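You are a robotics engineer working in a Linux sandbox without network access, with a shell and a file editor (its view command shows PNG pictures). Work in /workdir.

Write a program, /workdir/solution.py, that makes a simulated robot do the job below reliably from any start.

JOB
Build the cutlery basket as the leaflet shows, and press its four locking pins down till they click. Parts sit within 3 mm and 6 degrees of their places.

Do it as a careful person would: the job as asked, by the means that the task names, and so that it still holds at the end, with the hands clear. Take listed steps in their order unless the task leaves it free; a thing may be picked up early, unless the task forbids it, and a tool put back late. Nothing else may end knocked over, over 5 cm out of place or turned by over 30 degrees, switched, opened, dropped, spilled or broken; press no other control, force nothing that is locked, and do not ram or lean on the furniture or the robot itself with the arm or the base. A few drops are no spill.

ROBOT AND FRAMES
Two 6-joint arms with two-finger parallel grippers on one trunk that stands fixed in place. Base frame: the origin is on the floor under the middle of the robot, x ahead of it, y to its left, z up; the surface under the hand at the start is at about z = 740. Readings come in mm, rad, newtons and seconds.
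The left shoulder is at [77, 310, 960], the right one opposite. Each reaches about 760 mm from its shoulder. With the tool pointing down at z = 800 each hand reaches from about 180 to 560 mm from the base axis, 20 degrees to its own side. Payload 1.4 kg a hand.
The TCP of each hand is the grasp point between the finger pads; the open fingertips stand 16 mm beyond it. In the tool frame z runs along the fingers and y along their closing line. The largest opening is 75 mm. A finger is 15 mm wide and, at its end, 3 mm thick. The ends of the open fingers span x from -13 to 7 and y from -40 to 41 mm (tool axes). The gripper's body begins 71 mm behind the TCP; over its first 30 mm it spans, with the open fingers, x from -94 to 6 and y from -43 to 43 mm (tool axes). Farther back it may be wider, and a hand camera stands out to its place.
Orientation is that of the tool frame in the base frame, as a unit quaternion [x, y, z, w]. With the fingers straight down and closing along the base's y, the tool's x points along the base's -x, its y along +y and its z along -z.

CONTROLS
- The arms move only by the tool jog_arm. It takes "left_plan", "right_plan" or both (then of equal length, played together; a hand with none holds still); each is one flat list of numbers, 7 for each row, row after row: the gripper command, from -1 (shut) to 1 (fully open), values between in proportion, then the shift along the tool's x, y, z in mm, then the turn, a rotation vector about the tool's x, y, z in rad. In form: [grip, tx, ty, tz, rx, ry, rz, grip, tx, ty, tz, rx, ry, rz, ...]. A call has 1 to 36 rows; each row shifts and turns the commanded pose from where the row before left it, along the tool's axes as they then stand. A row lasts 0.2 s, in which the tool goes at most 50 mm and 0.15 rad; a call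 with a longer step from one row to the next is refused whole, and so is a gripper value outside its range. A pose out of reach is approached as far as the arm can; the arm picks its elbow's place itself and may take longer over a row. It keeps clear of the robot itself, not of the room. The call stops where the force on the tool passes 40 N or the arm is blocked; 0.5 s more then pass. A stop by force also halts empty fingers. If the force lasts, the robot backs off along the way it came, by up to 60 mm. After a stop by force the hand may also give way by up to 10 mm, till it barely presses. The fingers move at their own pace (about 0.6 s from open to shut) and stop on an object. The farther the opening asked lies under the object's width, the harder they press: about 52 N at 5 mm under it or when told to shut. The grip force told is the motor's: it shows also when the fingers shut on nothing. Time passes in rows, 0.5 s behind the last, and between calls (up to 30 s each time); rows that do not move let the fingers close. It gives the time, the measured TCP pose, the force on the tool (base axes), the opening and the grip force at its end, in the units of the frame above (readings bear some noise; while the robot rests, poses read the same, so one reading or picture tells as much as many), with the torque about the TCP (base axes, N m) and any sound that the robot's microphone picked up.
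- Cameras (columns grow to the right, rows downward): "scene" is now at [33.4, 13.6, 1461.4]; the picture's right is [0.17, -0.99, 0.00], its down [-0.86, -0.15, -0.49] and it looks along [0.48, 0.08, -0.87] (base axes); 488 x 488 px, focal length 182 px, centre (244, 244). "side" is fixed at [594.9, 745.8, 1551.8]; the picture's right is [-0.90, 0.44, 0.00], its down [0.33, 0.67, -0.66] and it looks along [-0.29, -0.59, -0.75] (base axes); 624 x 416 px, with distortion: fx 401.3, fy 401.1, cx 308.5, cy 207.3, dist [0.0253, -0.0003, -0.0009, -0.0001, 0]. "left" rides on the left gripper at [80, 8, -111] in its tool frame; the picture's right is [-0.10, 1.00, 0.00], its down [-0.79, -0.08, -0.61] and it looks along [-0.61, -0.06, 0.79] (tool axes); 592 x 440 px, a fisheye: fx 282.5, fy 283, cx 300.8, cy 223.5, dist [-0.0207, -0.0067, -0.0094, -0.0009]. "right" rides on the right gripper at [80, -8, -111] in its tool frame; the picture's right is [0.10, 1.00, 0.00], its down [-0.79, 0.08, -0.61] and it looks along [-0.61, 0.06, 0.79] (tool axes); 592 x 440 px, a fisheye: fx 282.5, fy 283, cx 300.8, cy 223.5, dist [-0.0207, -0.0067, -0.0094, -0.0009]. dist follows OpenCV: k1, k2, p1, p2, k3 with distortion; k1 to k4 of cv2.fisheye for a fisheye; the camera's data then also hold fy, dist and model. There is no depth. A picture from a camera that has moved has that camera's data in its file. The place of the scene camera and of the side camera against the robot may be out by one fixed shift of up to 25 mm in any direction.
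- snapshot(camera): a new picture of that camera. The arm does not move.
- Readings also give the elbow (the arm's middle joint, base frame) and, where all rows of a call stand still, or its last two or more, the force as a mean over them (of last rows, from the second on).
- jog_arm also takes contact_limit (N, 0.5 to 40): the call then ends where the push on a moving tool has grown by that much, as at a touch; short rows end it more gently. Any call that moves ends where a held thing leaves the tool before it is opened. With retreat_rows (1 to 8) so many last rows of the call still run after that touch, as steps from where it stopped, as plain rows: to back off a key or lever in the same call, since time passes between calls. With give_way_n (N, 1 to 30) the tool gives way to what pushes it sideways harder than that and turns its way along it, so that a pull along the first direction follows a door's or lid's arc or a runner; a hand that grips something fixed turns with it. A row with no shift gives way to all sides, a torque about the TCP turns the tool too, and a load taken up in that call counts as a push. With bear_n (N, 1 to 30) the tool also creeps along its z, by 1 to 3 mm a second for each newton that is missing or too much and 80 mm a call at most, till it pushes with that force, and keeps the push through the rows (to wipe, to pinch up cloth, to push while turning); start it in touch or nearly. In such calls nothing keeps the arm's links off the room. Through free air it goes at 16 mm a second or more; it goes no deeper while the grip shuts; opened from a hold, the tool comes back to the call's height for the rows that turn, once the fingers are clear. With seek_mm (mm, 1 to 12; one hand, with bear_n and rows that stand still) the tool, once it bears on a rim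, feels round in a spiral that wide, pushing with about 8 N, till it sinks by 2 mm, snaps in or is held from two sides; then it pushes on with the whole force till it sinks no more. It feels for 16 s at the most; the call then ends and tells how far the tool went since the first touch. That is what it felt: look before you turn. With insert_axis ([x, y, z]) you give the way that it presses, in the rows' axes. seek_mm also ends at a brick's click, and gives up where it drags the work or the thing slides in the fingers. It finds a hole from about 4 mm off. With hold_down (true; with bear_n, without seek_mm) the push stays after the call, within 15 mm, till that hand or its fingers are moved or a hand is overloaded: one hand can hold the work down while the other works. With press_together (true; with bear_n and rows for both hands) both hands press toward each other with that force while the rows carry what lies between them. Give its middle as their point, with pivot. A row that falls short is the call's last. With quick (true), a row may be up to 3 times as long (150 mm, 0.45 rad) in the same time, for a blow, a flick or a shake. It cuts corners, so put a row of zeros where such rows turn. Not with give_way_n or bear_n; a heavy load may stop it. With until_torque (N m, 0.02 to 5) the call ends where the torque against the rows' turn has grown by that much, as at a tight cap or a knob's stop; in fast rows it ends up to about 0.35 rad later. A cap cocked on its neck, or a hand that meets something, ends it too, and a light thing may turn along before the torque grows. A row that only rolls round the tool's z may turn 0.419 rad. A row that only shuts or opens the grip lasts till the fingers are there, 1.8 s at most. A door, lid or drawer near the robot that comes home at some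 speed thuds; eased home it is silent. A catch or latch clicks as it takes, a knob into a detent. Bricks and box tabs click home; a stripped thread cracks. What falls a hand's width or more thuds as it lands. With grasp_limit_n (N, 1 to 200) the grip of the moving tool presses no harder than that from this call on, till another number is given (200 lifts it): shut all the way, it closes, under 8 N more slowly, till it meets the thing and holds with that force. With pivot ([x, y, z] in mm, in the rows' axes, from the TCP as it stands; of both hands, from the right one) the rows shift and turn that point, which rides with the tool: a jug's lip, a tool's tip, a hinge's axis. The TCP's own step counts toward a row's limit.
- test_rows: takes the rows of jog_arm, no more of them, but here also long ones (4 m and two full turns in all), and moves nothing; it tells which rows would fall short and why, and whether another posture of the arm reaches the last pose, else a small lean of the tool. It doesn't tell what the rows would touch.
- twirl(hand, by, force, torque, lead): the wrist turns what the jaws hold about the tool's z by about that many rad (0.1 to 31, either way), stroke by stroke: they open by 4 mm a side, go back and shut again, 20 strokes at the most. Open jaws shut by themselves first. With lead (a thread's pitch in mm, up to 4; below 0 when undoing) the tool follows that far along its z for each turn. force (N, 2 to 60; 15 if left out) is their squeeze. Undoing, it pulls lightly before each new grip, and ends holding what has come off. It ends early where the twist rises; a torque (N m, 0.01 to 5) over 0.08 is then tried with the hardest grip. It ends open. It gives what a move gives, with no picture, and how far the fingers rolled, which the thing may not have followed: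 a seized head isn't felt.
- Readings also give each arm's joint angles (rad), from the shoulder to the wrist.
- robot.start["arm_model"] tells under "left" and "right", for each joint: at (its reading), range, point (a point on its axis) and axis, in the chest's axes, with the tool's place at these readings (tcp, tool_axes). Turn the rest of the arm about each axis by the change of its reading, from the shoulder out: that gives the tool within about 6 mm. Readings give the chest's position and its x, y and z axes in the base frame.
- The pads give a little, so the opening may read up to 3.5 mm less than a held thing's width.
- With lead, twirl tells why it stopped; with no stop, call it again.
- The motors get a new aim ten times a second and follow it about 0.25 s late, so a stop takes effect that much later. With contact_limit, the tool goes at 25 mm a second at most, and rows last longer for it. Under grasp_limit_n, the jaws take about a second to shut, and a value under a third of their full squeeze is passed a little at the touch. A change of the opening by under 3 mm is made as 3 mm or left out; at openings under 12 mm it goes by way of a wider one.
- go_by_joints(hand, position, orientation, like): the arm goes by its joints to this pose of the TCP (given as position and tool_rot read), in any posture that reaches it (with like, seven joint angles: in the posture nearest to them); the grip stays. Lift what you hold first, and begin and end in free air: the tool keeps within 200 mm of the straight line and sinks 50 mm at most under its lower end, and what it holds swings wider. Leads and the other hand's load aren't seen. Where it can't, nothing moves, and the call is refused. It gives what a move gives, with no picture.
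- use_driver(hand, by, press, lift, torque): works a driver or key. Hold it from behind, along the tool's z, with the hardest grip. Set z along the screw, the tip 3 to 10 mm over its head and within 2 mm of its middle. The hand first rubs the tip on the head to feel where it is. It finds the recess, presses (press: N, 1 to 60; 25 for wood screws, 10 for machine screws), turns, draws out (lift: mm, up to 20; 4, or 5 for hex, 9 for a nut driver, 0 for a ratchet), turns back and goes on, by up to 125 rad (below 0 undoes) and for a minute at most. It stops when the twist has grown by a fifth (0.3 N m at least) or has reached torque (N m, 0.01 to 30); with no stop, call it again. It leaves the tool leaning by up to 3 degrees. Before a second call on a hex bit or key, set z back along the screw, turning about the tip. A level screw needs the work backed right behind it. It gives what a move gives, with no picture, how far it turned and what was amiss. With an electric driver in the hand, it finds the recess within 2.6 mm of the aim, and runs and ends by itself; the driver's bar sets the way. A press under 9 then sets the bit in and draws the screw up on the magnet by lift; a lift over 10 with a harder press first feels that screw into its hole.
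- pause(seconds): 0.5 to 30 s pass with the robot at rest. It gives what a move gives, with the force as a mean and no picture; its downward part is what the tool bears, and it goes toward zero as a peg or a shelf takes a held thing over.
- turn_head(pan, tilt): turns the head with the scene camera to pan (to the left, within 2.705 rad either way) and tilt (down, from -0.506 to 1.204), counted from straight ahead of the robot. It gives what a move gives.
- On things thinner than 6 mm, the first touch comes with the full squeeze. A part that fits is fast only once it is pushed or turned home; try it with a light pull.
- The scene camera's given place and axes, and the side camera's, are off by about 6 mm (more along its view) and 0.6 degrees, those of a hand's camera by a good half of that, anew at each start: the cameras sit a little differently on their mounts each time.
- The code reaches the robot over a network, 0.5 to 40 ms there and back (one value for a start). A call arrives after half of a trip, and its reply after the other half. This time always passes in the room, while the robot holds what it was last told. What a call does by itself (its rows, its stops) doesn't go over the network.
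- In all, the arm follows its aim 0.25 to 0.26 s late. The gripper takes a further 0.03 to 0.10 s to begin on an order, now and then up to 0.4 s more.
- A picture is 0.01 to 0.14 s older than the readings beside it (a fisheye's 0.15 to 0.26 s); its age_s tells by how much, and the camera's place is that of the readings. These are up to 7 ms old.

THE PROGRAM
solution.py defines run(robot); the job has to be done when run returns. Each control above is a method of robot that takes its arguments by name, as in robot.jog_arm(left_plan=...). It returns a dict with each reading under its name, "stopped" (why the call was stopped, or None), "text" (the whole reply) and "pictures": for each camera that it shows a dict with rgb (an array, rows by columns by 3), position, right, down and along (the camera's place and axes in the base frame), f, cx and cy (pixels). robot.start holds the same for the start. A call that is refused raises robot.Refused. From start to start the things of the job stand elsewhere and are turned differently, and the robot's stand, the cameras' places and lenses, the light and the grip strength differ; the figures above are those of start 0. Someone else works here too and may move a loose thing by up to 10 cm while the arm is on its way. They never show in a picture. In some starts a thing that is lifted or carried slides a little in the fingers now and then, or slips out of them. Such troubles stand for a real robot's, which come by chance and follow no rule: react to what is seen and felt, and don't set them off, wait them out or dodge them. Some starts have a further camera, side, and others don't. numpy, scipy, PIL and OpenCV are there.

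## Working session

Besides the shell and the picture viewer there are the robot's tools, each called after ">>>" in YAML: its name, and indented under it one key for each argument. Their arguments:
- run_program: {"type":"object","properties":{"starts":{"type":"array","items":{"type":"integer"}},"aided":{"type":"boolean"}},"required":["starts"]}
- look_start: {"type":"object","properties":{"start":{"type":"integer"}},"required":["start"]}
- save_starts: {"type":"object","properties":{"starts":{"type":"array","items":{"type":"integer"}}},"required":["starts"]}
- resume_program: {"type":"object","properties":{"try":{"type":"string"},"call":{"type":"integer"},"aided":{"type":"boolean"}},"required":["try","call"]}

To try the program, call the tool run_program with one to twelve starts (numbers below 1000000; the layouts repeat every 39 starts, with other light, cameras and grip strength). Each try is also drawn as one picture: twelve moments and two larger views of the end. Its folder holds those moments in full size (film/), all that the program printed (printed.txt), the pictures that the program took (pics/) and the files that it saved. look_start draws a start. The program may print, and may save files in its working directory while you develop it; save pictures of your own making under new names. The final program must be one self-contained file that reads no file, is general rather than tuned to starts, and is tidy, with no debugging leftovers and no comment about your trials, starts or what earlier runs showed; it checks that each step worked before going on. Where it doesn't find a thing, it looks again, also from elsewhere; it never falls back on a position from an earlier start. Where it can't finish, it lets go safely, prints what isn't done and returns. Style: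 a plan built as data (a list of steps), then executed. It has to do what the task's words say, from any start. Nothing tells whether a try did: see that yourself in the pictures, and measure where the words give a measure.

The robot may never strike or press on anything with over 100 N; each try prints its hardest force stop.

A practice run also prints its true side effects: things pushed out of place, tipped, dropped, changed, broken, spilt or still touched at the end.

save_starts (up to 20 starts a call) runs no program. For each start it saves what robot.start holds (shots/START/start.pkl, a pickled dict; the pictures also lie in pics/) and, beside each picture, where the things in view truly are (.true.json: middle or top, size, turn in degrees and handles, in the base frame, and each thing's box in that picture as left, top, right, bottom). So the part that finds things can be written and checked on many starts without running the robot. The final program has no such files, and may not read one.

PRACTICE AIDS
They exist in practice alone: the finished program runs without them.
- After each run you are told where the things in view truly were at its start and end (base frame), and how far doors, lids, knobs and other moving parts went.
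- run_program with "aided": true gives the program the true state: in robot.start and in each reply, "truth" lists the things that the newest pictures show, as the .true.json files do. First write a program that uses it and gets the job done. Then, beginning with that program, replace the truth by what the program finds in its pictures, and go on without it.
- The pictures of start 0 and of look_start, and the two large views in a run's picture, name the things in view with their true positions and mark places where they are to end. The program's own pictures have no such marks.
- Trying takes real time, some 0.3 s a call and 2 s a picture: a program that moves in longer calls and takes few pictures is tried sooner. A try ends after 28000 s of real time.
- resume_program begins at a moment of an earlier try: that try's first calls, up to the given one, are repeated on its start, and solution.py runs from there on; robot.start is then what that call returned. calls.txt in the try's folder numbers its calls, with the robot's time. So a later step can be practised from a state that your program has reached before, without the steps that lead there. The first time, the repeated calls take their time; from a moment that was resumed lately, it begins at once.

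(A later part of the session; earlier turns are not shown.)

View /workdir/runs/034_start209/film.png

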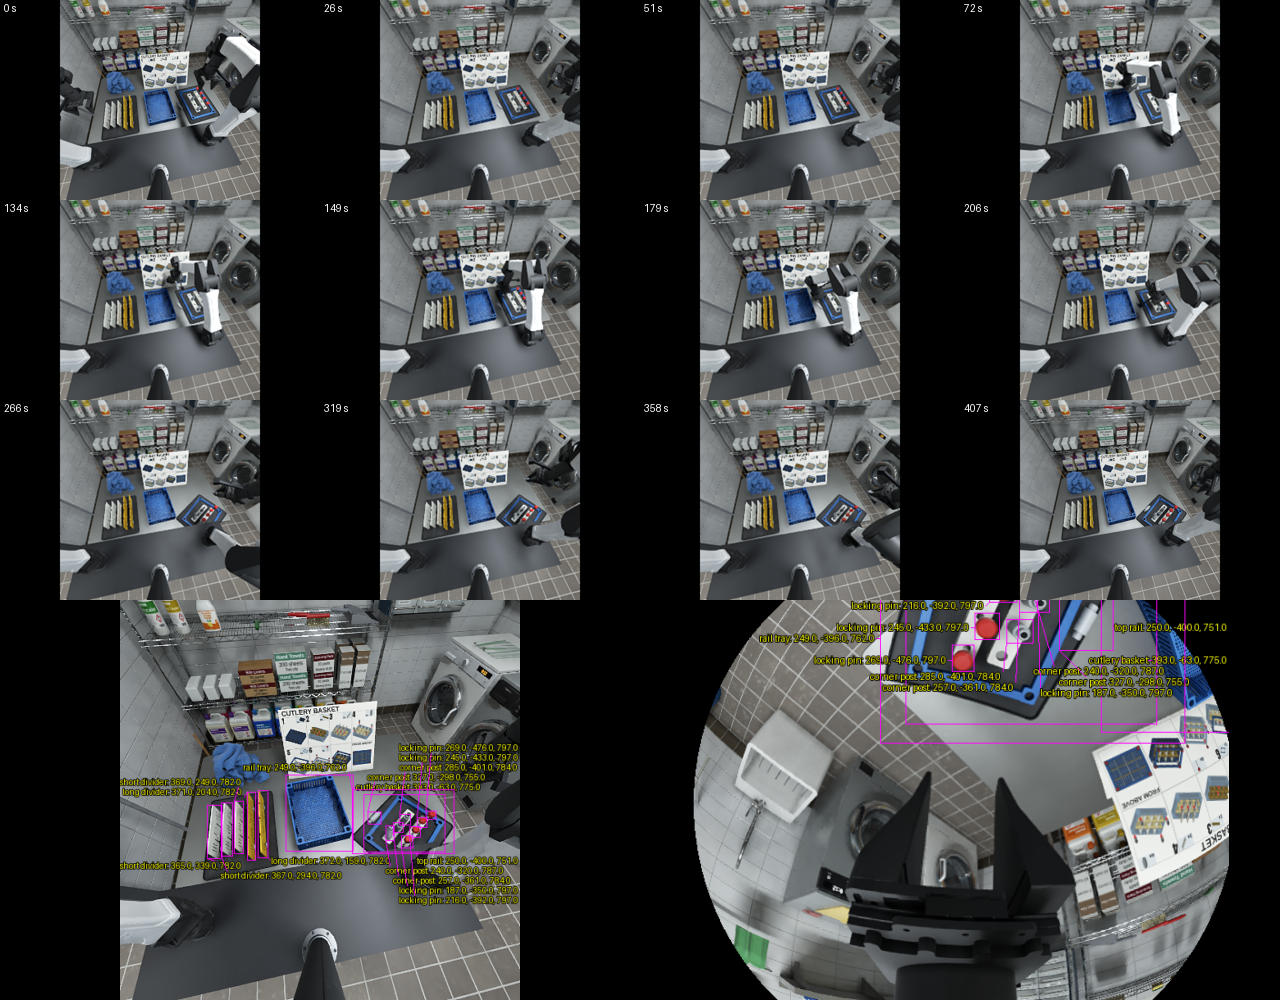

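View /workdir/runs/034_start204/film.png

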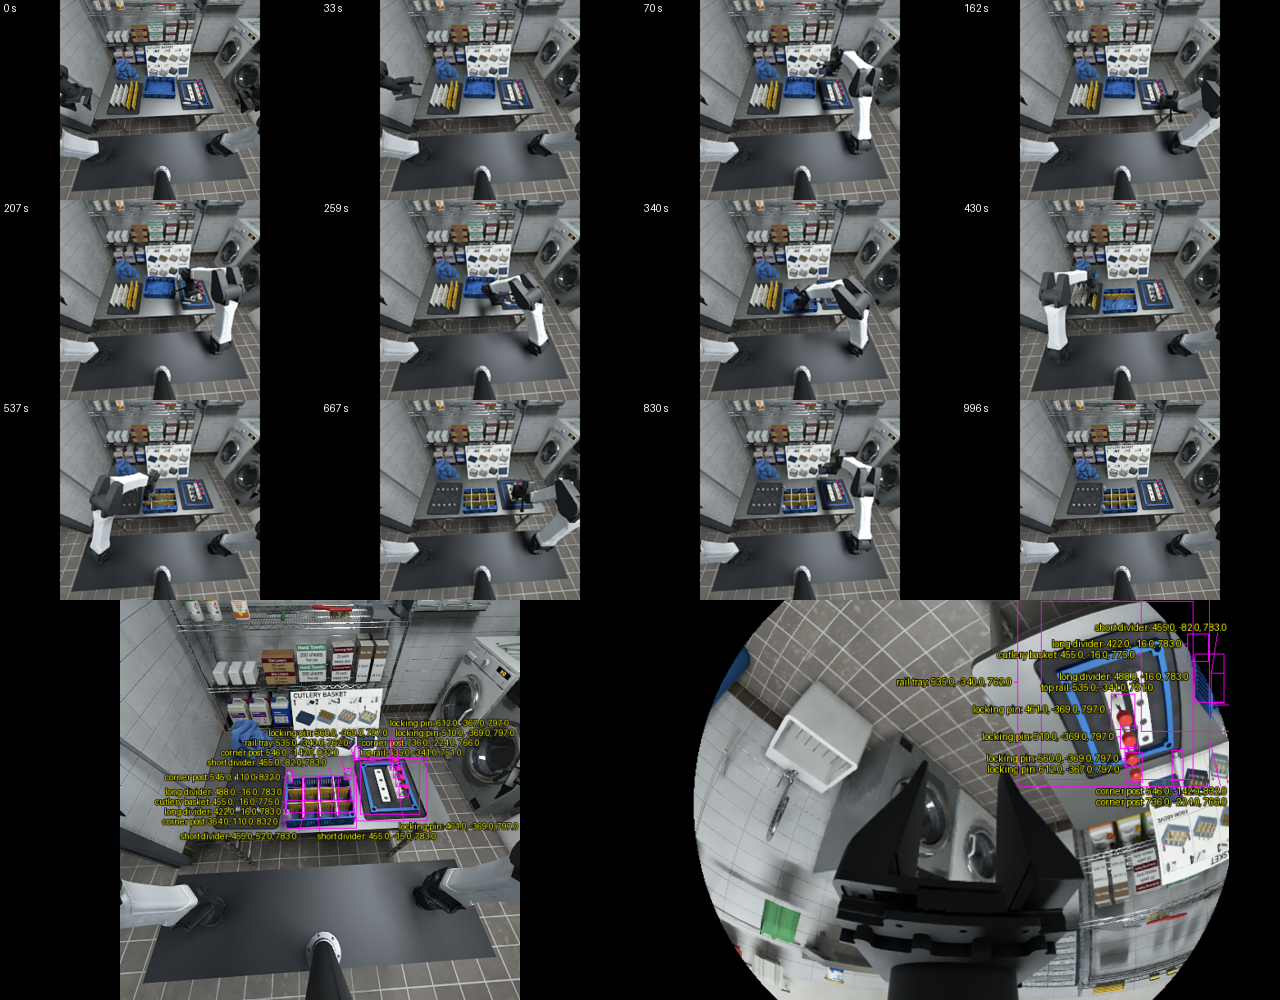

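View /workdir/runs/034_start211/film.png

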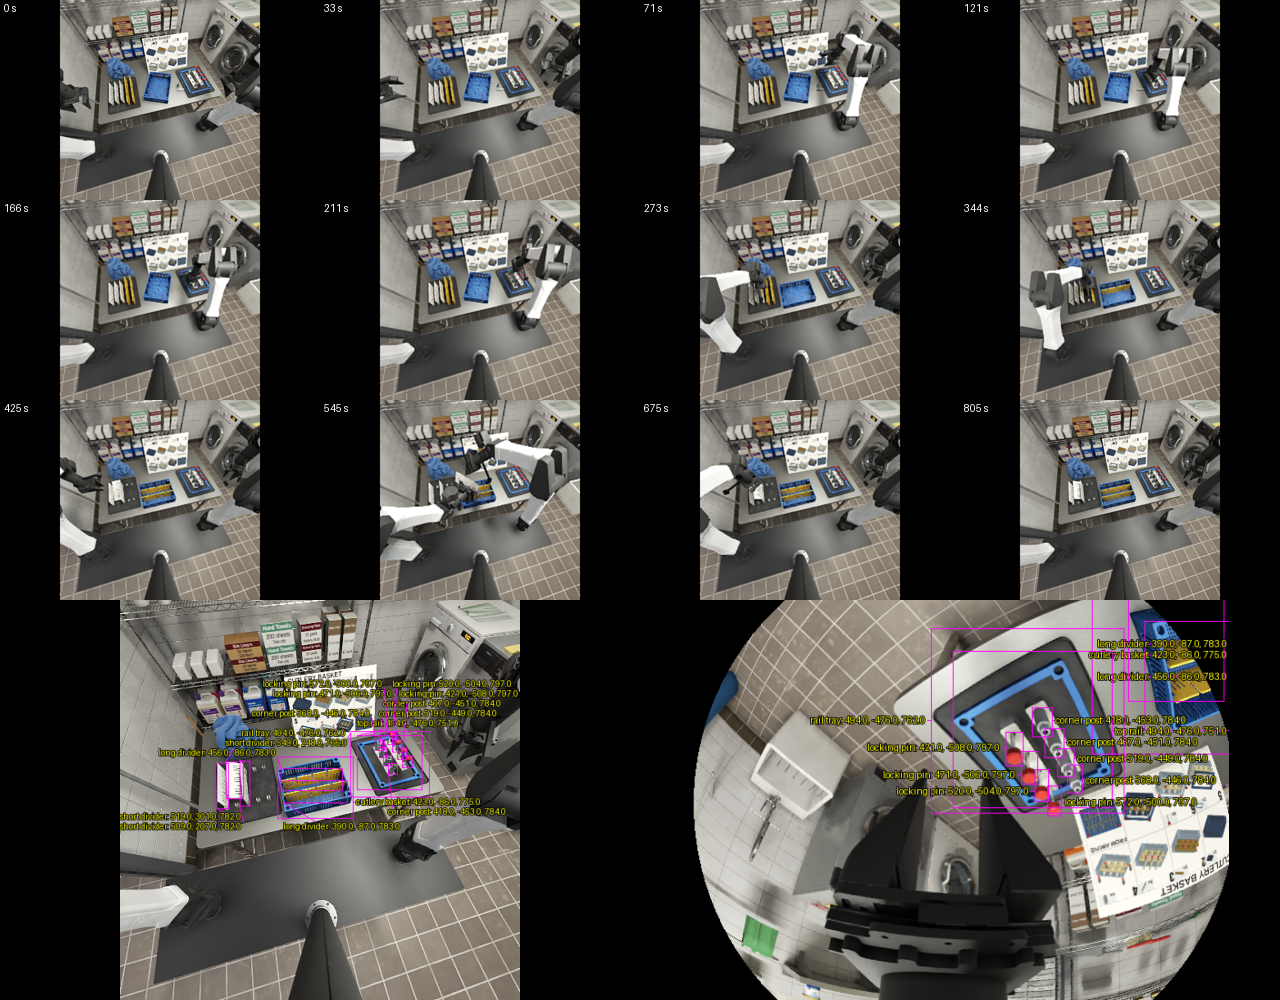

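```bash
cd /workdir; wc -l src/*.py; cat src/j_job.py
```

```text
   199 src/a_base.py
   278 src/b_models.py
   210 src/c_view.py
   321 src/d_world.py
   386 src/e_find.py
   172 src/f_arm.py
   113 src/g_plan.py
   213 src/h_grips.py
   405 src/i_work.py
   379 src/j_job.py
  2676 total
# ---------------------------------------------------------------- the job

LOOKS = {"right": [(330, -350), (500, -350), (500, -50), (350, -50)], "left": [(330, 300), (500, 300), (450, 100)]}
NEAR_EDGE, FAR_EDGE, SHIFT_REACH = (200, -650), (800, 600), 104
PIN_PROUD = 10.0
PRESS_FORCES = (9, 14, 19, 24, 30)
COST_LIMITS = (14, 20, np.inf)
MOST_TRIES = 10


def slab(top):
    """Stands for whatever may lie on the table unseen."""
    shape = Shape(DARK)
    shape.solid((0, -900, 700), (1200, 900, top))
    return shape, np.eye(4)


def fallen_top(kind):
    """How high a fallen thing may reach; a flat one can come to stand on the basket."""
    return 880 if kind in FACES else 822


class Job(Worker):
    """The steps of the job.  Each does only what is still missing, so it can be tried again."""

    def __init__(self, robot):
        super().__init__(robot)
        self.dice, self.setbacks, self.views = np.random.default_rng(0), 0, []
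        self.basket = self.rail_tray = None

    def scan(self, arm, targets, distance, unseen, **wishes):
        """Pictures of places on the table; after a setback they are taken from elsewhere."""
        if len(targets):
            self.park(self.other(arm))
        self.world.fixtures += unseen
        try:
            astray = self.dice.normal(size=(len(targets), 2)) * 25 * min(self.setbacks, 2)
            views = [self.look_at(arm, (*target, TABLE + 20), distance, **wishes) for target in targets + astray]
        finally:
            del self.world.fixtures[1:]
        return [view for view in views if view]

    def survey(self):
        world = self.world
        world.forget()
        unseen = [slab(850)] + [(SHAPES["leaflet"], at(530, y, TABLE) @ turned(LEAFLET_LEAN * Y)) for y in (-200, 200)]
        for arm in self.arms:
            arm.reset_aim()
        self.views = [view for arm in self.arms for view in self.scan(arm, LOOKS[arm.side], 330, unseen)]
        for kind in GUESSES:
            thing = world.add(kind, np.eye(4), np.ones(6))
            if not discover(world, self.views, thing):
                raise Trouble(f"the {kind} isn't found")
            if kind == "long divider":
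                tray = self.add_tray("divider tray", thing, -CLIP_ROWS[1], doubts(1.5, 0.1, 0.0003, 0.01))
                for y in np.delete(CLIP_ROWS, 1):
                    world.add("long divider" if y < 0 else "short divider", tray.pose @ at(0, y, TRAY_FLOOR),
                              doubts(1.5, 0.3, 0.02, 0.01), tray)
                self.settle_rows(tray)
            if kind == "rail":
                self.rail_tray = tray = self.add_tray("rail tray", thing, 0, doubts(2, 0.1, 0.0003, 0.02))
                for x in RACK_HOLES:
                    world.add("pin", tray.pose @ at(x, PIN_RACK_Y, 8), doubts(0.7, 0.5, 0.03, 0.001), tray)
            world.study(self.views, world.things[world.things.index(thing):])
        if min(world.backing([view], world.things) for view in self.views) < 0.4 - 0.08 * self.setbacks:
            raise Trouble("the pictures of the table don't agree")
        self.basket = world.of("basket")[0]
        for _ in range(4):
            world.add("post", self.rail_tray.pose @ at(25, 50), np.ones(6)).lost = True

    def add_tray(self, kind, part, y, sigmas):
        tray = self.world.add(kind, part.pose @ at(0, y, -TRAY_FLOOR), sigmas, part)
        part.base, tray.base = tray, None
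        return tray

    def settle_rows(self, tray):
        """The divider that was found may be either of the two yellow ones."""
        options, scores = [tray.pose @ at(0, y) for y in CLIP_ROWS[1:4]], []
        for pose in options:
            self.world.put(tray, pose, doubts(3, 0.1, 0.0003, 0.015))
            scores.append(self.world.backing(self.views, self.world.family(tray)))
        self.world.put(tray, options[np.argmax(scores)], doubts(4, 0.1, 0.0003, 0.02))
        for divider in self.world.family(tray):
            self.world.loosen(divider, doubts(1.2, 0, 0.015, 0.008))

    def known(self):
        return self.world.placed(self.arms)

    def lost(self, kind):
        return [thing for thing in self.world.of(kind) if thing.lost]

    def count_posts(self):
        """Finds the posts: those in the rack, then those that lie or stand about."""
        world, tray = self.world, self.rail_tray
        views = self.scan(self.right, apply(tray.pose, [(-50, 60, 0), (70, 60, 0)])[:, :2], 250, [slab(822)])
        for seat in self.free(self.rack_seats(), "post"):
            score, pose = try_shape(views + self.views[:4], SHAPES["post"], seat.pose, POST_DOUBT, Solids(self.known()))
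            for post in self.lost("post")[:int(score > 0.48 and norm(pose[:3, 3] - seat.pose[:3, 3]) < 5)]:
                world.put(post, seat.pose, doubts(0.7, 0.3, 0.01, 0.001), tray)
                post.lost = False
        for view in views:
            world.see(view, [post for post in world.of("post") if not post.lost])
        self.search("post", tray.place[:2] + (25, 50), (215, 170), views)

    def search(self, kind, middle, reach, views):
        """Looks for the lost parts of a kind round a place, and looks again where it is in doubt."""
        reach = np.add(reach, 50 * min(self.setbacks, 3))
        low, high = np.maximum(middle - reach, NEAR_EDGE), np.minimum(middle + reach, FAR_EDGE)
        targets = low + (high - low) * [(0.15, 0.28), (0.15, 0.8), (0.5, 0.8), (0.82, 0.8), (0.82, 0.28)]
        for bar, steepness in ((0.75, 90), (0.68, 65), (0.55, 90)):
            lost = self.lost(kind)
            if not lost:
                return
            for arm, own in ((self.right, targets[:, 1] < 150), (self.left, targets[:, 1] >= 150)):
                views = views + self.scan(arm, targets[own], 250, [slab(fallen_top(kind))], steepness=steepness * DEG)
            found = FINDERS[kind](kind, views, low, high, self.known())[:len(lost) + 1]
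            for thing, (score, pose) in zip(lost, found):
                if score > bar:
                    self.world.put(thing, pose, doubts(2, 2.5, 0.05, 0.02 * (kind in FACES)))
                    thing.lost, thing.haunts, thing.misses = False, [], []
            targets = np.array([pose[:2, 3] for score, pose in found if score <= bar] or [middle])
        if self.lost(kind):
            raise Trouble(f"a {kind} isn't found")

    def rack_seats(self):
        return [Seat(self.rail_tray, at(x, POST_RACK_Y, POST_RACK_HIGH + SHOULDER_AT), SPIGOT, 7) for x in RACK_HOLES]

    def stages(self, kind):
        """Places to change the grip.  A flat thing is held up between the arms; a post or pin
        is leant on the rail or the pin rack, or laid down in the open."""
        tray, solids = self.rail_tray, self.world.solids(self.arms)
        if kind in FACES:
            return [Seat(None, at(x, 0, 900, yaw * DEG) @ turned(-taker.outward * lean * DEG * X), taker=taker)
                    for taker in self.arms for x, yaw, lean in combos((400,), (-40, -20, 0, 20, 40), (30,)) if kind != "rail"]
        if kind == "post":
            leaning = [at(x, 80, 25.5) @ turned(-64 * DEG * X) for x in RACK_HOLES]
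            leaning += [at(-112, y, 25.5) @ turned(-64 * DEG * Y) for y in (-62, 62)]
            lying, headings = at(z=POST_RADIUS) @ turned(90 * DEG * Y), spins(8)[:4]
        else:
            feet = [at(x, -108, 7, 90 * DEG) for x in (-50, 0, 50)] + [at(-159, PIN_RACK_Y, 7), at(159, PIN_RACK_Y, 7, np.pi)]
            leaning = [foot @ turned(55.5 * DEG * Y) for foot in feet]
            lying, headings = at(-60, 0, PIN_RADIUS) @ turned(84.7 * DEG * Y), spins(8)
        stages = [Seat(tray, pose) for pose in leaning if all(
            norm(thing.place - (tray.pose @ pose)[:3, 3]) > 32 for thing in self.world.of(kind))]
        spots = tray.place * [1, 1, 0] + combos(np.arange(-110, 140, 12), np.arange(190, 520, 12), [TABLE])
        room = np.minimum(solids.distance(spots + 12 * Z), 90) - abs(spots[:, 1]) / 20
        return stages + [Seat(None, at(*spots[room.argmax()]) @ heading @ lying) for heading in headings if room.max() > 35]

    def seats(self, kind):
        """The basket's seats for a kind of part, those farthest from the robot first."""
        basket, top = self.basket, BASKET_HIGH + 2 * SHOULDER_AT
        return sorted({
            "long divider": [Seat(basket, at(0, y, FLOOR), BASKET_HIGH - FLOOR, 9) for y in LONG_SLOTS],
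            "short divider": [Seat(basket, at(x, 0, FLOOR, np.pi / 2), BASKET_HIGH - FLOOR, 9) for x in SHORT_SLOTS],
            "post": [Seat(basket, at(*corner, BASKET_HIGH + SHOULDER_AT), SPIGOT, 7) for corner in CORNERS],
            "rail": [Seat(basket, at(z=top), SPIGOT, 7)],
            "pin": [Seat(basket, at(*corner, top + RAIL_HIGH + HEAD_HIGH - PIN_LONG + PIN_PROUD),
                         PIN_LONG - HEAD_HIGH - PIN_PROUD - 1.5, 8, PIN_PROUD) for corner in CORNERS],
        }[kind], key=lambda seat: -seat.pose[0, 3])

    def free(self, seats, kind):
        return [seat for seat in seats if not any(map(seat.holds, self.world.of(kind)))]

    def spare(self, seats, kind):
        return [thing for thing in self.world.of(kind) if not any(seat.holds(thing) for seat in seats)]

    def fill(self, things, seats, limits):
        """Takes one of the things to a seat, or puts it down where it can be gripped better; tells whether it could."""
        kind, stages = things[0].kind, []
        for limit in limits:
            if self.transfer(things, seats[:1], limit) or self.transfer(things, seats[1:], limit):
                return True
            if not stages:
                stages = self.stages(kind)
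                for stage in stages:
                    onward = best_errand(self.world, [stage.taker] if stage.taker else self.arms, [Thing(kind, stage.pose, None, None)], seats[:2], 18)
                    stage.toll, stage.onward = onward.cost / 2 if onward else np.inf, seats
            if self.transfer(things, [stage for stage in stages if stage.toll < limit], 0.9 * limit):
                return True
        return False

    def gather_posts(self, count, limits):
        """Stands loose posts in the rack till it holds so many, or none of them can be taken at these costs."""
        rack = self.rack_seats()
        for _ in range(6):
            loose = self.spare(rack, "post")
            if len(loose) <= 4 - count or not self.fill(loose, self.free(rack, "post"), limits):
                return

    def building_sites(self):
        """Places for the basket, the handiest first; None stands for where it is."""
        basket = self.basket
        front = min(apply(tray.pose, np.insert(combos((-1, 1), (-1, 1)) * TRAY_HALF, 2, 0, axis=1))[:, 0].min()
                    for tray in self.world.of("rail tray", "divider tray"))
        sites = np.array([at(x, y, TABLE, yaw) for x, y, yaw in combos(
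            np.arange(320, 560, 15), basket.place[1] + np.arange(-75, 76, 15), np.arange(-60, 120, 15) * DEG)])
        rim = apply(sites, basket.shape.edges[np.isclose(basket.shape.edges[:, 2], 0.7), :3][::2] + 6 * Z)
        sites, rim = (each[rim[..., 0].min(1) > max(front - 10, 225)] for each in (sites, rim))
        sites = sites[self.world.solids([*self.arms, basket]).distance(rim).min(1) > 12]
        sites = np.vstack([[basket.pose], sites[np.argsort(sites[:, 0, 3])][:250]])
        turns = wrap(np.arctan2(sites[:, 1, 0], sites[:, 0, 0]) - yaw_of(basket.pose), np.pi)
        costs = 1.0 + norm(sites[:, :3, 3] - basket.place) / 200 + abs(turns)
        costs[0] = -1.0
        for post in self.spare(self.rack_seats(), "post"):
            gaps = norm(np.maximum(abs(apply(inverse(sites), [post.place])[:, 0, :2]) - BASKET_HALF, 0))
            costs += np.maximum(110 - gaps, 0) / 12
        for kind in ("long divider", "short divider", "rail", "pin"):
            way, starts = HANDLING[kind], np.array([thing.pose for thing in self.world.of(kind)])
            picks = [way.costs + reach_costs(arm, way, starts, way.lift).max(0) for arm in self.arms]
            for seat in self.seats(kind):
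                costs += np.min([(pick + reach_costs(arm, way, sites @ seat.offset, seat.depth + HOVER)).min(1)
                                 for arm, pick in zip(self.arms, picks)], 0)
        return [sites[i] if i else None for i in np.argsort(costs)[:8]]

    def bring_basket(self):
        for site in self.building_sites():
            if site is None or self.transfer([self.basket], [Seat(None, site)]):
                return

    def install(self, kind, count):
        """Fits parts of a kind till the basket holds so many."""
        seats = self.seats(kind)
        for _ in range(5):
            free, spare = self.free(seats, kind), self.spare(seats, kind)
            if len(seats) - len(free) >= count:
                return self.settle(kind) if kind != "pin" else None
            if not spare:
                self.world.of(kind)[self.setbacks % len(seats)].lost = True
                raise Trouble(f"a {kind} is missing")
            spare = [thing for thing in spare if kind in FACES and "tray" not in thing.root.kind] or spare
            if not self.fill(spare, free, COST_LIMITS):
                spare[self.setbacks % len(spare)].lost = True
                raise Trouble(f"no hand can take a {kind} to its seat")
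        raise Trouble(f"the {kind} doesn't stay in its seat")

    def seated(self, kind):
        return [(thing, seat) for seat in self.seats(kind) for thing in self.world.of(kind) if seat.holds(thing)]

    def settle(self, kind):
        """Presses down what stands too high, also when seen from the side."""
        for thing, seat in self.seated(kind):
            for _ in range(3):
                if seat.misfit(thing)[:, 2].max() >= 2.5 + self.setbacks:
                    self.look_across(self.left if thing.place[1] > 0 else self.right, thing, doubts(0.3, 2.5, 0.012, 0.001))
                heights = seat.misfit(thing)[:, 2]
                if heights.max() < 2.5 + self.setbacks:
                    break
                self.press(thing, seat, heights.argmax(), PRESS_FORCES[:2 + self.setbacks])
            else:
                raise Trouble(f"the {kind} doesn't go right down")

    def lock_pins(self, count):
        """Presses pins down till so many have clicked."""
        for pin, seat in self.seated("pin")[:count]:
            if not pin.locked:
                self.press(pin, seat, 0, PRESS_FORCES)
                pin.locked |= pin.fit.used and seat.misfit(pin)[0, 2] < 1 and self.setbacks > 2
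                if not pin.locked:
                    raise Trouble("a pin hasn't clicked")

    def inspect(self):
        """Looks at the finished basket from both sides."""
        for arm in self.arms:
            self.park(self.other(arm))
            self.look_at(arm, self.basket.place + 100 * Z, 280, steepness=65 * DEG)
        for kind, count in PARTS[:-1]:
            if self.free(self.seats(kind), kind):
                raise Trouble(f"a {kind} is out of its seat")
        self.install(*PARTS[-1])
        self.lock_pins(4)

    def withdraw(self):
        for arm in self.arms:
            self.park(arm)

    def look_round(self, thing, haunts):
        """Pictures from above and aslant of the places where a lost thing has been."""
        places = [thing.place[:2]]
        for seat in haunts:
            if min(norm(seat.pose[:2, 3] - place) for place in places) > 80:
                places.append(seat.pose[:2, 3])
        top = max(apply(rider.pose, rider.shape.balls()[:, :3])[:, 2].max() for rider in self.world.family(thing.root))
        unseen, views = [slab(fallen_top(thing.kind) if thing.haunts else max(822, top + 15))], []
        for arm in sorted(self.arms, key=lambda arm: 300 * len(self.held(arm)) - arm.outward * thing.place[1]):
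            for steepness in (90, 55) if len(views) < 2 else ():
                views += self.scan(arm, np.array(places), 300 if thing.root.kind in CARRIERS else 250, unseen, steepness=steepness * DEG)
        if not views:
            raise Trouble(f"no camera can look for the {thing.kind}")
        return views

    def find_again(self, thing):
        """Looks for a lost thing where it has been, and then round about."""
        world, root, haunts = self.world, thing.root, thing.haunts or [seat_of(thing)]
        views = self.look_round(thing, haunts)
        if root is not thing and world.backing(views, [root]) < 0.45:
            sweep(world, views, root, seat_of(root), SHIFT_REACH)
        reaches = (0,) if thing.kind in FINDERS else (0, SHIFT_REACH)
        if any(sweep(world, views, thing, seat, reach) for reach in reaches for seat in haunts):
            thing.lost, thing.haunts = False, []
        elif thing.kind in FINDERS:
            places = np.array([thing.place[:2]] + [seat.pose[:2, 3] for seat in haunts])
            self.search(thing.kind, places.mean(0), np.ptp(places, axis=0) / 2 + SHIFT_REACH + 20, views)
        else:
            raise Trouble(f"the {thing.kind} is lost")
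        for view in views:
            world.see(view, world.family(thing.root))

    def recover(self):
        """Frees the arms, finds what is lost, and fits or puts back what a hand still holds."""
        for arm in self.arms:
            for thing in self.held(arm):
                if not arm.pinches():
                    self.world.hand_over(thing, None, np.zeros(6))
                    thing.lost = True
            if not self.held(arm):
                arm.grip(max(arm.gap, 32))
            for least in (12, 6, 6):
                if clearance(arm, arm.joints, arm.gap, self.world.solids(self.arms + self.held(arm)), self.cargo(arm)) < least:
                    self.back_off(arm)
            arm.reset_aim()
        if self.setbacks > 1:
            self.world.mistrust()
        for thing in self.world.things:
            if thing.lost:
                self.find_again(thing)
        for arm in self.arms:
            for thing in self.held(arm):
                self.deliver(arm.errand, arm.errand.seat if self.setbacks < 3 else thing.haunts[0])

    def attempt(self, step, *arguments):
        """Tries a step till it has worked; tells whether it has."""
        for self.setbacks in range(MOST_TRIES):
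            try:
                self.world.daring = min(self.setbacks, 3)
                if self.setbacks:
                    self.recover()
                step(self, *arguments)
                return True
            except (Trouble, self.robot.Refused) as trouble:
                print(f"Setback: {trouble}")
        return False

    def give_up(self):
        """Lowers what a hand still holds till it rests, lets go and withdraws."""
        for arm in self.arms:
            for thing in self.held(arm):
                for _ in range(60):
                    goal = moved(arm.tool(), -8 * Z)
                    arm.slide(goal)
                    if norm(arm.miss(goal, FINGERTIP)) > 5:
                        break
                self.world.hand_over(thing, None, np.zeros(6))
                arm.grip(40)
                arm.rise(50)
        self.withdraw()


PARTS = (("long divider", 2), ("short divider", 3), ("post", 4), ("rail", 1), ("pin", 4))
PLAN = [
    ("find the basket, the trays and their parts", Job.survey),
    ("find the posts", Job.count_posts),
    *((f"rack post {count} if it is easy to take", Job.gather_posts, count, COST_LIMITS[:2]) for count in range(1, 5)),
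    ("bring the basket within reach", Job.bring_basket),
    *((f"rack post {count}", Job.gather_posts, count, COST_LIMITS) for count in range(1, 5)),
    *((f"fit {kind} {count} of {total}", Job.install, kind, count) for kind, total in PARTS for count in range(1, total + 1)),
    *((f"press pin {count} of 4 till it clicks", Job.lock_pins, count) for count in range(1, 5)),
    ("check the basket", Job.inspect),
    ("take the hands away", Job.withdraw),
]


def run(robot):
    job = Job(robot)
    for done, (_, *step) in enumerate(PLAN):
        if not job.attempt(*step):
            print("Not done: " + "; ".join(text for text, *_ in PLAN[done:]))
            job.attempt(Job.give_up)
            return
    print("The basket is built and its four pins are locked.")
```

```bash
cd /workdir; cat src/i_work.py
```

```text
# ---------------------------------------------------------------- looking, taking and fitting

PARKED = np.array([-0.75, 0, 1.55, 1.3, 1.57, 0])
DODGES = np.array([(0, 0), (0, 0), (1.5, 0.6), (-1.5, -0.6), (3, -0.6), (-3, 0.6), (0, 1.6), (0, -1.6), (4.8, 0), (-4.8, 0)])
SEATING_FORCES, PIN_PLAY = (6, 10, 14), 39
FINGERTIP = np.array([PAD_X, 0, 15.5])
PADS = at(PAD_X, 0, 6)
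SLIDE_DOUBT = np.array([1.0, 0.05, 1.0, 0.002, 0.018, 0.002])
COCKED_DOUBT = np.array([2.5, 0.7, 2.5, 0.05, 0.07, 0.05])
STRAY_DOUBTS = {**dict.fromkeys((*CARRIERS, "rail"), doubts(8, 0.1, 0.0003, 0.04)),
                **dict.fromkeys(("long divider", "short divider"), doubts(4, 4, 0.08, 0.04)),
                **dict.fromkeys(("post", "pin"), doubts(4, 4, 0.18, 0.001))}


class Worker:
    """The skills of the two arms."""

    def __init__(self, robot):
        self.robot, self.world = robot, World()
        self.right, self.left = self.arms = [Arm(robot, side, self.world) for side in ("right", "left")]

    def other(self, arm):
        return self.left if arm is self.right else self.right

    def held(self, arm):
        return [thing for thing in self.world.things if thing.hand is arm]

    def cargo(self, arm):
        return [(thing.shape, thing.own_pose) for thing in self.held(arm)]

    def obstacles(self, arm):
        return self.world.solids([arm, *self.held(arm)])

    def travel(self, arm, joints):
        if abs(joints - arm.joints).max() > 0.06:
            arm.glide(way_to(arm, joints, self.obstacles(arm), self.cargo(arm)))

    def park(self, arm):
        self.travel(arm, PARKED)

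    def slacken(self, thing, amount):
        """The held thing may have slid in the fingers."""
        self.world.loosen(thing, amount * SLIDE_DOUBT, thing.hand.tool() @ PADS)

    def picture(self, arm):
        return self.world.view_of(arm, self.robot.snapshot(camera=arm.side)["pictures"][arm.side])

    def look(self, arm, suspects=()):
        """Fits all that a new picture shows, the held things last.

        Where a loose thing seems to have moved, or a suspect divider that shows its face, a second picture
        has to bear that out."""
        world, view = self.world, self.picture(arm)
        things = [thing for thing in world.things if not thing.hand and not thing.missing]
        rails = [rail for rail in world.of("rail") if rail in things and rail.base and rail.base.kind == "rail tray"]
        facing = [thing for thing in suspects if abs(unit(thing.place - view.pose[:3, 3]) @ thing.pose[:3, 1]) > 0.4]
        loose = [thing for thing in things if not thing.base and thing.kind in STRAY_DOUBTS] + rails + facing
        strays = [thing for thing in loose if norm(thing.place - view.pose[:3, 3]) < 380
                  and world.witness(view, thing, STRAY_DOUBTS[thing.kind], 0.62)]
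        if strays:
            view = self.picture(arm)
        for thing in strays:
            world.reconsider(view, thing, STRAY_DOUBTS[thing.kind], 0.62)
        world.see(view, things)
        for thing in self.held(self.other(arm)):
            world.reconsider(view, thing, 8 * SLIDE_DOUBT, {"post": 0, "pin": 0.35}.get(thing.kind, 0.5), thing.hand.tool() @ PADS)
            world.see(view, [thing])
        for thing in self.held(arm):
            self.check_grip(view, thing)
        return view

    def check_grip(self, view, thing):
        """Fits a held thing to its own hand's picture, which tells little of how a pin's shiny shaft leans."""
        sigmas = SLIDE_DOUBT * (8, 8, 8, 8, 1.5 if thing.kind == "pin" else 8, 8)
        self.world.reconsider(view, thing, sigmas, 0.62 if thing.kind == "post" else 0.42, thing.hand.tool() @ PADS)
        self.world.see(view, [thing])
        if not HANDLING[thing.kind].flat and thing.fit.points > 25 and thing.fit.support < 0.35:
            self.try_cocked(view, thing)

    def try_cocked(self, view, thing):
        """A round thing that doesn't show where it should may sit askew between the pads."""
        world, pose, cov = self.world, thing.own_pose, self.world.cov.copy()

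        def backing(turn):
            cocked = PADS @ turned(turn) @ inverse(PADS) @ pose
            world.regrip(thing, cocked, adjoint(inverse(cocked) @ PADS) * COCKED_DOUBT)
            return world.backing([view], [thing]) - 0.25 * norm(turn)

        turns = combos(*[np.arange(-2, 3)] * 2) @ [0.14 * np.cross(Y, pose[:3, 2]), 0.2 * Y]
        if backing(max(turns, key=backing)) > 0.4:
            world.see(view, [thing])
        else:
            thing.own_pose, world.cov = pose, cov

    def look_at(self, arm, target, distance, **wishes):
        """A picture of a place, or None if the arm can't take one."""
        joints = vantage(arm, np.array(target, float), self.obstacles(arm), self.cargo(arm), distance, **wishes)
        if joints is None:
            return None
        self.travel(arm, joints)
        return self.look(arm)

    def watch(self, arm, target, depth, afresh):
        """Has the other hand's camera look from the side at work that goes so deep; gives that arm in a list if it can.

        Afresh, it keeps away from where it has looked so far."""
        own, last = unit((target - arm.camera()[:3, 3]) * [1, 1, 0]), unit(target - self.other(arm).camera()[:3, 3])
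        lower = Solids([(shape, moved(pose, -drop * Z)) for shape, pose in arm.parts() for drop in np.linspace(-35, depth + 15, 4)])
        try:
            seen = self.look_at(self.other(arm), target, 230, steepness=40 * DEG, keep_off=lower,
                                wish=lambda sights: 2 * dot(sights, own) ** 2 + 8 * afresh * np.exp(-8 * norm(sights - last) ** 2))
        except Trouble:
            seen = None
        return [self.other(arm)] if seen else []

    def expect(self, thing):
        """The last picture must have shown the thing, or what rests on it."""
        if evidence([rider.fit for rider in self.world.family(thing) if not rider.lost]) < -2:
            thing.lost = not thing.hand
            raise Trouble(f"the {thing.kind} isn't where it was")

    def hover(self, arm, goal, points, slack, watchers=()):
        """Comes to rest at a pose that depends on what is seen there, keeping higher till the arm gets it right."""
        error = 6.0
        for _ in range(5):
            spare = np.clip(1.5 * (error - 1), 0, 8)
            arm.run_in(raised(goal(), spare), points)
            error = norm(arm.miss(raised(goal(), spare), points) * [1, 1, 0.4]).max()
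            for eye in (arm, *watchers):
                self.look(eye)
            if error < slack and norm(arm.miss(raised(goal(), spare), points)).max() < 3 * slack:
                break

    def take(self, errand):
        arm, thing, way, tips = errand.arm, errand.thing, HANDLING[errand.thing.kind], FINGERTIP[None]

        def goal(height=22):
            """However a round thing is seen to lean between the fingers, the tool leans as planned."""
            tool = thing.pose @ errand.grip
            lean = 0 if way.flat else rotvec(tool[:3, :3].T @ planned[:3, :3])[1]
            return raised(tool @ PADS @ turned(lean * Y) @ inverse(PADS), height)

        arm.errand, arm.gap, giver, lift = errand, errand.gap, thing.hand, lift_for(self.world, thing)
        self.world.turn_over(thing, errand.turn)
        planned = thing.pose @ errand.grip
        if not giver:
            self.park(self.other(arm))
        self.travel(arm, arm.joints_for(goal(HOVER + 15))[0])
        self.world.loosen(thing, doubts(0.5, 0.2, 0.003 if way.flat else 0.025, 0.003) * (1 if thing.base else 2))
        self.look(arm)
        self.expect(thing)
        thing.misses.append(goal(0))
        self.hover(arm, goal, tips, np.clip((errand.gap - errand.width) / 7, 0.9, 1.8))
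        self.expect(thing)
        arm.run_in(goal(), tips, 22)
        if norm(arm.miss(goal(0), tips)).max() > 6.5:
            raise Trouble(f"the fingers don't get round the {thing.kind}")
        arm.grip(0)
        if not arm.pinches():
            raise Trouble(f"the fingers have missed the {thing.kind}")
        thing.haunts = [thing.haunts[0] if giver else seat_of(thing), errand.seat]
        thing.misses.pop()
        self.world.hand_over(thing, arm, np.zeros(6))
        self.centre(thing, errand.grip)
        if giver:
            giver.grip(giver.errand.gap)
            giver.slide(giver.tool() @ at(z=-45))
            return
        basket, loose = self.world.of("basket")[0], not thing.haunts[0].base
        if lift > way.lift or loose and thing is not basket and abs(apply(inverse(basket.pose), thing.place)[:2] / BASKET_HALF).max() < 1.6:
            self.tug(arm, thing, basket)
        self.lift(arm, lift, (8, 16, 32) if loose else ())

    def tug(self, arm, thing, basket):
        """Makes sure that a thing comes free of the basket; one that takes the basket along is left there."""
        arm.rise(15)
        self.look(arm)
        try:
            self.expect(basket)
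        except Trouble:
            arm.rise(-15)
            arm.grip(arm.errand.gap)
            self.world.hand_over(thing, None, np.zeros(6))
            thing.lost = True
            raise

    def centre(self, thing, grip):
        """The pads have set the thing straight between them."""
        pose, flat = thing.own_pose, HANDLING[thing.kind].flat
        axis = pose[:3, :3] @ (grip[:3, 1] if flat else Z)
        turn = np.cross(axis, Y if flat else unit(axis * [1, 0, 1]))
        pivot = at(*apply(pose @ grip, (PAD_X, 0, 6)))
        pose = moved(pivot @ turned(turn) @ inverse(pivot) @ pose, -pivot[1, 3] * Y)
        spread = adjoint(inverse(pose) @ pivot) * [1.0, 0.3, 0.7, 0.012, 0.025, 0.012]
        self.world.regrip(thing, pose, spread * (4 if thing.kind == "basket" else 1))

    def lift(self, arm, height, reaches):
        """Goes up, and aside by one of the reaches where something overhangs."""
        shifts = np.vstack([0 * X] + [reach * spins(8)[:, :3, 0] for reach in reaches])
        heights = np.append(np.linspace(5, 35, 7), np.linspace(36, height, 6))
        steps = np.outer(heights, Z) + np.minimum(heights / 20, 1)[:, None] * shifts[:, None]
        paths, margins = arm.joints_for(moved(arm.tool(), steps))
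        gaps = clearance(arm, paths, arm.opening, self.obstacles(arm), self.cargo(arm))
        costs = (np.maximum(9 - gaps, 0) ** 2).mean(1) + 0.3 * norm(shifts) + 100 * (margins.min(1) < 0.02)
        arm.glide(paths[costs.argmin()], 20)

    def back_off(self, arm):
        """Goes up; an arm at the end of its reach has to come nearer for that."""
        if arm.joints_for(raised(arm.tool(), 40))[1] > 0:
            arm.rise(40)
        else:
            self.lift(arm, 40, (15, 30, 60))

    def carry(self, arm, thing, seat, gap):
        """Brings the held thing over a seat; gives the turn in which it will sit there."""
        way = HANDLING[thing.kind]
        turn, _ = Stances(arm, seat.pose, way.upright_turns, inverse(thing.own_pose)[None], [gap], seat.depth + HOVER,
                          self.world.solids([*self.arms, thing])).best(0)
        if turn is None:
            raise Trouble(f"the {arm.side} arm can't reach the seat of the {thing.kind}")
        turn = way.upright_turns[turn]
        self.park(self.other(arm))
        self.travel(arm, arm.joints_for(moved(seat.pose @ turn @ inverse(thing.own_pose), (seat.depth + HOVER) * Z))[0])
        if not arm.pinches():
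            raise Trouble(f"the {thing.kind} has slipped out")
        self.slacken(thing, 1.5)
        self.look(arm)
        if seat.base:
            self.expect(seat.base)
        return turn

    def set_down(self, arm, thing, seat, gap):
        """Puts the held basket down on the table, without much care for its place."""
        turn = self.carry(arm, thing, Seat(None, seat.pose), gap)
        arm.slide(moved(seat.pose @ turn @ arm.errand.grip, -3 * Z), 8)
        landed = at(*thing.place[:2], TABLE, yaw_of(thing.pose))
        arm.grip(gap)
        self.world.put(thing, landed, doubts(5, 0.2, 0.0005, 0.03))
        thing.haunts = []
        arm.rise(HOVER + 15)
        self.look(arm)
        self.expect(thing)

    def fit_in(self, arm, thing, seat, gap):
        """Slides the held thing into a seat, trying a little to each side where it meets the rim.

        A round thing is tried farther along the pads, since its lean that way is hard to see."""
        way, turn = HANDLING[thing.kind], self.carry(arm, thing, seat, gap)

        def goal(height, dodge=(0, 0)):
            return moved(seat.pose @ turn @ inverse(thing.own_pose), (*dodge, height))

        def points():
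            return apply(thing.own_pose, way.points) if seat.catch else PADS[None, :3, 3]

        def watch(afresh=False):
            return self.watch(arm, apply(goal(seat.depth), points()).mean(0) + (30 if seat.proud else 10) * Z, seat.depth, afresh)

        def sinks(depth):
            arm.push(3, points().mean(0))
            self.slacken(thing, 0.5)
            if seat.base:
                self.world.loosen(seat.base, doubts(0.6, 0.05, 0.0003, 0.003))
            for eye in [arm] + watchers:
                self.look(eye)
            miss = arm.miss(goal(seat.depth - depth), points())
            return -miss[:, 2].min() < 2.5 and norm(miss[:, :2]).max() < 11

        def slides():
            arm.push(0, points().mean(0), rests=0)
            arm.slide(goal(seat.depth - 20), 10)
            return sinks(16)

        watchers = watch() if seat.proud or way.flat else []
        closing = arm.tool()[:3, 1]
        for attempt, dodge in enumerate(DODGES @ [np.cross(Z, closing)[:2] * (0.45 if way.flat else 1), closing[:2]]):
            self.hover(arm, lambda: goal(seat.depth + 6, dodge), points(), 0.9, watchers)
            if watchers and attempt % 3 == 2:
                watchers = watch(afresh=True) or watchers
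            elif seat.catch and not watchers and (attempt or self.world.doubt(thing, seat.base, way.points)[:2].max() > 0.7):
                watchers = watch()
            arm.run_in(goal(seat.depth + 1, dodge), points(), 1 + seat.catch)
            if sinks(seat.catch) and (not seat.proud or slides()) or not seat.catch:
                break
            arm.rise(seat.depth + 20 + arm.miss(goal(0), points())[:, 2].max())
            self.slacken(thing, 1.5)
            for eye in watchers:
                self.look(eye)
        else:
            raise Trouble(f"the {thing.kind} won't go in")
        arm.heard = ""
        try:
            if seat.proud:
                arm.push(0, points().mean(0), rests=0)
                arm.slide(goal(seat.depth - PIN_PLAY), 10)
                arm.drive(goal, points().mean(0), SEATING_FORCES, enough=8)
            elif seat.catch:
                arm.push(3, points().mean(0), rests=0)
                arm.slide(goal(-1), 10)
                arm.push(SEATING_FORCES[0], points().mean(0))
            arm.push(0, points().mean(0))
        finally:
            thing.locked = "snap" in arm.heard
            self.let_go(arm, thing, seat, turn, gap)
        for eye in watchers + [arm]:
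            self.look(eye, [thing] * ("divider" in thing.kind))
        self.expect(thing)
        if not seat.catch:
            self.look_across(arm, thing, doubts(1, 1, 0.06, 0.001))
        elif not seat.holds(thing):
            thing.lost, thing.haunts = True, [seat]
            raise Trouble(f"the {thing.kind} isn't in its seat")

    def let_go(self, arm, thing, seat, turn, gap):
        """A seat that has caught a thing tells its place better than the hand does."""
        if seat.catch:
            height = seat.misfit(thing)[:, 2].mean() - seat.proud
            self.world.put(thing, moved(seat.pose @ turn, np.clip(height, -seat.proud, seat.depth) * Z), doubts(0.4, 2.5, 0.012, 0.003), seat.base)
            self.world.loosen(seat.base, doubts(1.5, 0.05, 0.0003, 0.006))
        else:
            self.world.hand_over(thing, None, doubts(3, 3, 0.1, 0.001))
        thing.haunts = []
        arm.grip(gap)
        arm.rise(HOVER)

    def look_across(self, arm, thing, sigmas):
        """A look from the side tells how a thing leans and how deep it sits."""
        divider = "divider" in thing.kind
        lengthwise = thing.pose[:2, 0 if divider else 2]
        self.park(self.other(arm))
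        self.world.loosen(thing, sigmas)
        if self.look_at(arm, thing.place + 70 * divider * Z, 210, steepness=50 * DEG,
                        wish=lambda sights: 6 * (sights[:, :2] @ lengthwise) ** 2):
            self.expect(thing)

    def pass_on(self, arm, thing, seat, gap):
        """Holds a thing up, and has the other hand take it from there."""
        self.carry(arm, thing, seat, gap)
        if not self.transfer([thing], seat.onward):
            raise Trouble(f"the {seat.taker.side} hand can't take the {thing.kind} over")

    def deliver(self, errand, seat):
        skill = self.pass_on if seat.taker else self.set_down if errand.thing.kind == "basket" else self.fit_in
        skill(errand.arm, errand.thing, seat, errand.gap)

    def transfer(self, things, seats, limit=np.inf):
        """Takes one of the things to one of the seats; tells whether a hand can do that at a cost under the limit."""
        idle = [arm for arm in self.arms if not self.held(arm)]
        errand = best_errand(self.world, idle, things, seats, limit) if things and seats else None
        if errand:
            self.take(errand)
            self.deliver(errand, errand.seat)
        return bool(errand)

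    def press_stance(self, thing, place):
        """The arm and the tool's pose to press on a place; leaning fingers skid ahead, so they start short of it."""
        tilts = np.array([0, -12, 12, -24, 24, -36, 36]) * DEG
        grips = np.array([moved(pinch(0 * Z, tilt, FINGERTIP[2]), 6 * abs(tilt) * Z) for tilt in tilts])
        options = []
        for arm in self.arms:
            stances = Stances(arm, at(*place), spins(12), grips, 0 * tilts, HOVER, self.world.solids([*self.arms, thing]))
            for grip in range(len(grips)):
                turn, cost = stances.best(grip)
                options.append((cost + 0.4 * grip, arm, stances.poses[grip, turn or 0]))
        cost, *stance = min(options, key=lambda option: option[0])
        if cost == np.inf:
            raise Trouble(f"no hand can press on the {thing.kind}")
        return stance

    def press(self, thing, seat, end, forces):
        """Presses one end of a thing down its seat with the shut fingertips, harder and harder till it snaps."""
        spot, tip = HANDLING[thing.kind].spots[end], FINGERTIP
        arm, pose = self.press_stance(thing, apply(thing.pose, spot))
        stance = moved(pose, -apply(thing.pose, spot))

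        def goal(height):
            return moved(stance, apply(thing.pose, spot) + height * Z)

        self.park(self.other(arm))
        arm.gap = 40
        self.travel(arm, arm.joints_for(goal(HOVER))[0])
        self.world.loosen(thing, doubts(0.3, 0.5 + seat.misfit(thing)[end, 2] / 8, 0.015, 0.001))
        self.look(arm)
        thing.haunts = [seat]
        self.expect(thing)
        arm.grip(0)
        for _ in range(3):
            arm.run_in(goal(8), tip[None])
            if norm(arm.miss(goal(8), tip)) < 2:
                break
        arm.run_in(goal(2), tip[None], 5)
        arm.heard, travel = "", max(seat.misfit(thing)[end, 2], 0)
        left = np.clip(arm.drive(lambda height: goal(height - travel), tip, forces), 0, travel)
        thing.locked |= "snap" in arm.heard
        thing.own_pose = moved(thing.pose, -(travel if thing.locked else travel - left) * Z)
        self.world.loosen(thing, doubts(0.3, 2 if thing.locked else 2 + travel / 4, 0.012, 0.003))
        self.world.loosen(thing.root, doubts(1, 0.05, 0.0003, 0.004))
        arm.push(0, tip, rests=0)
        arm.rise(HOVER + arm.miss(goal(0), tip)[2])
        arm.grip(40)
        self.look(arm)
        self.expect(thing)
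        thing.haunts = []
```

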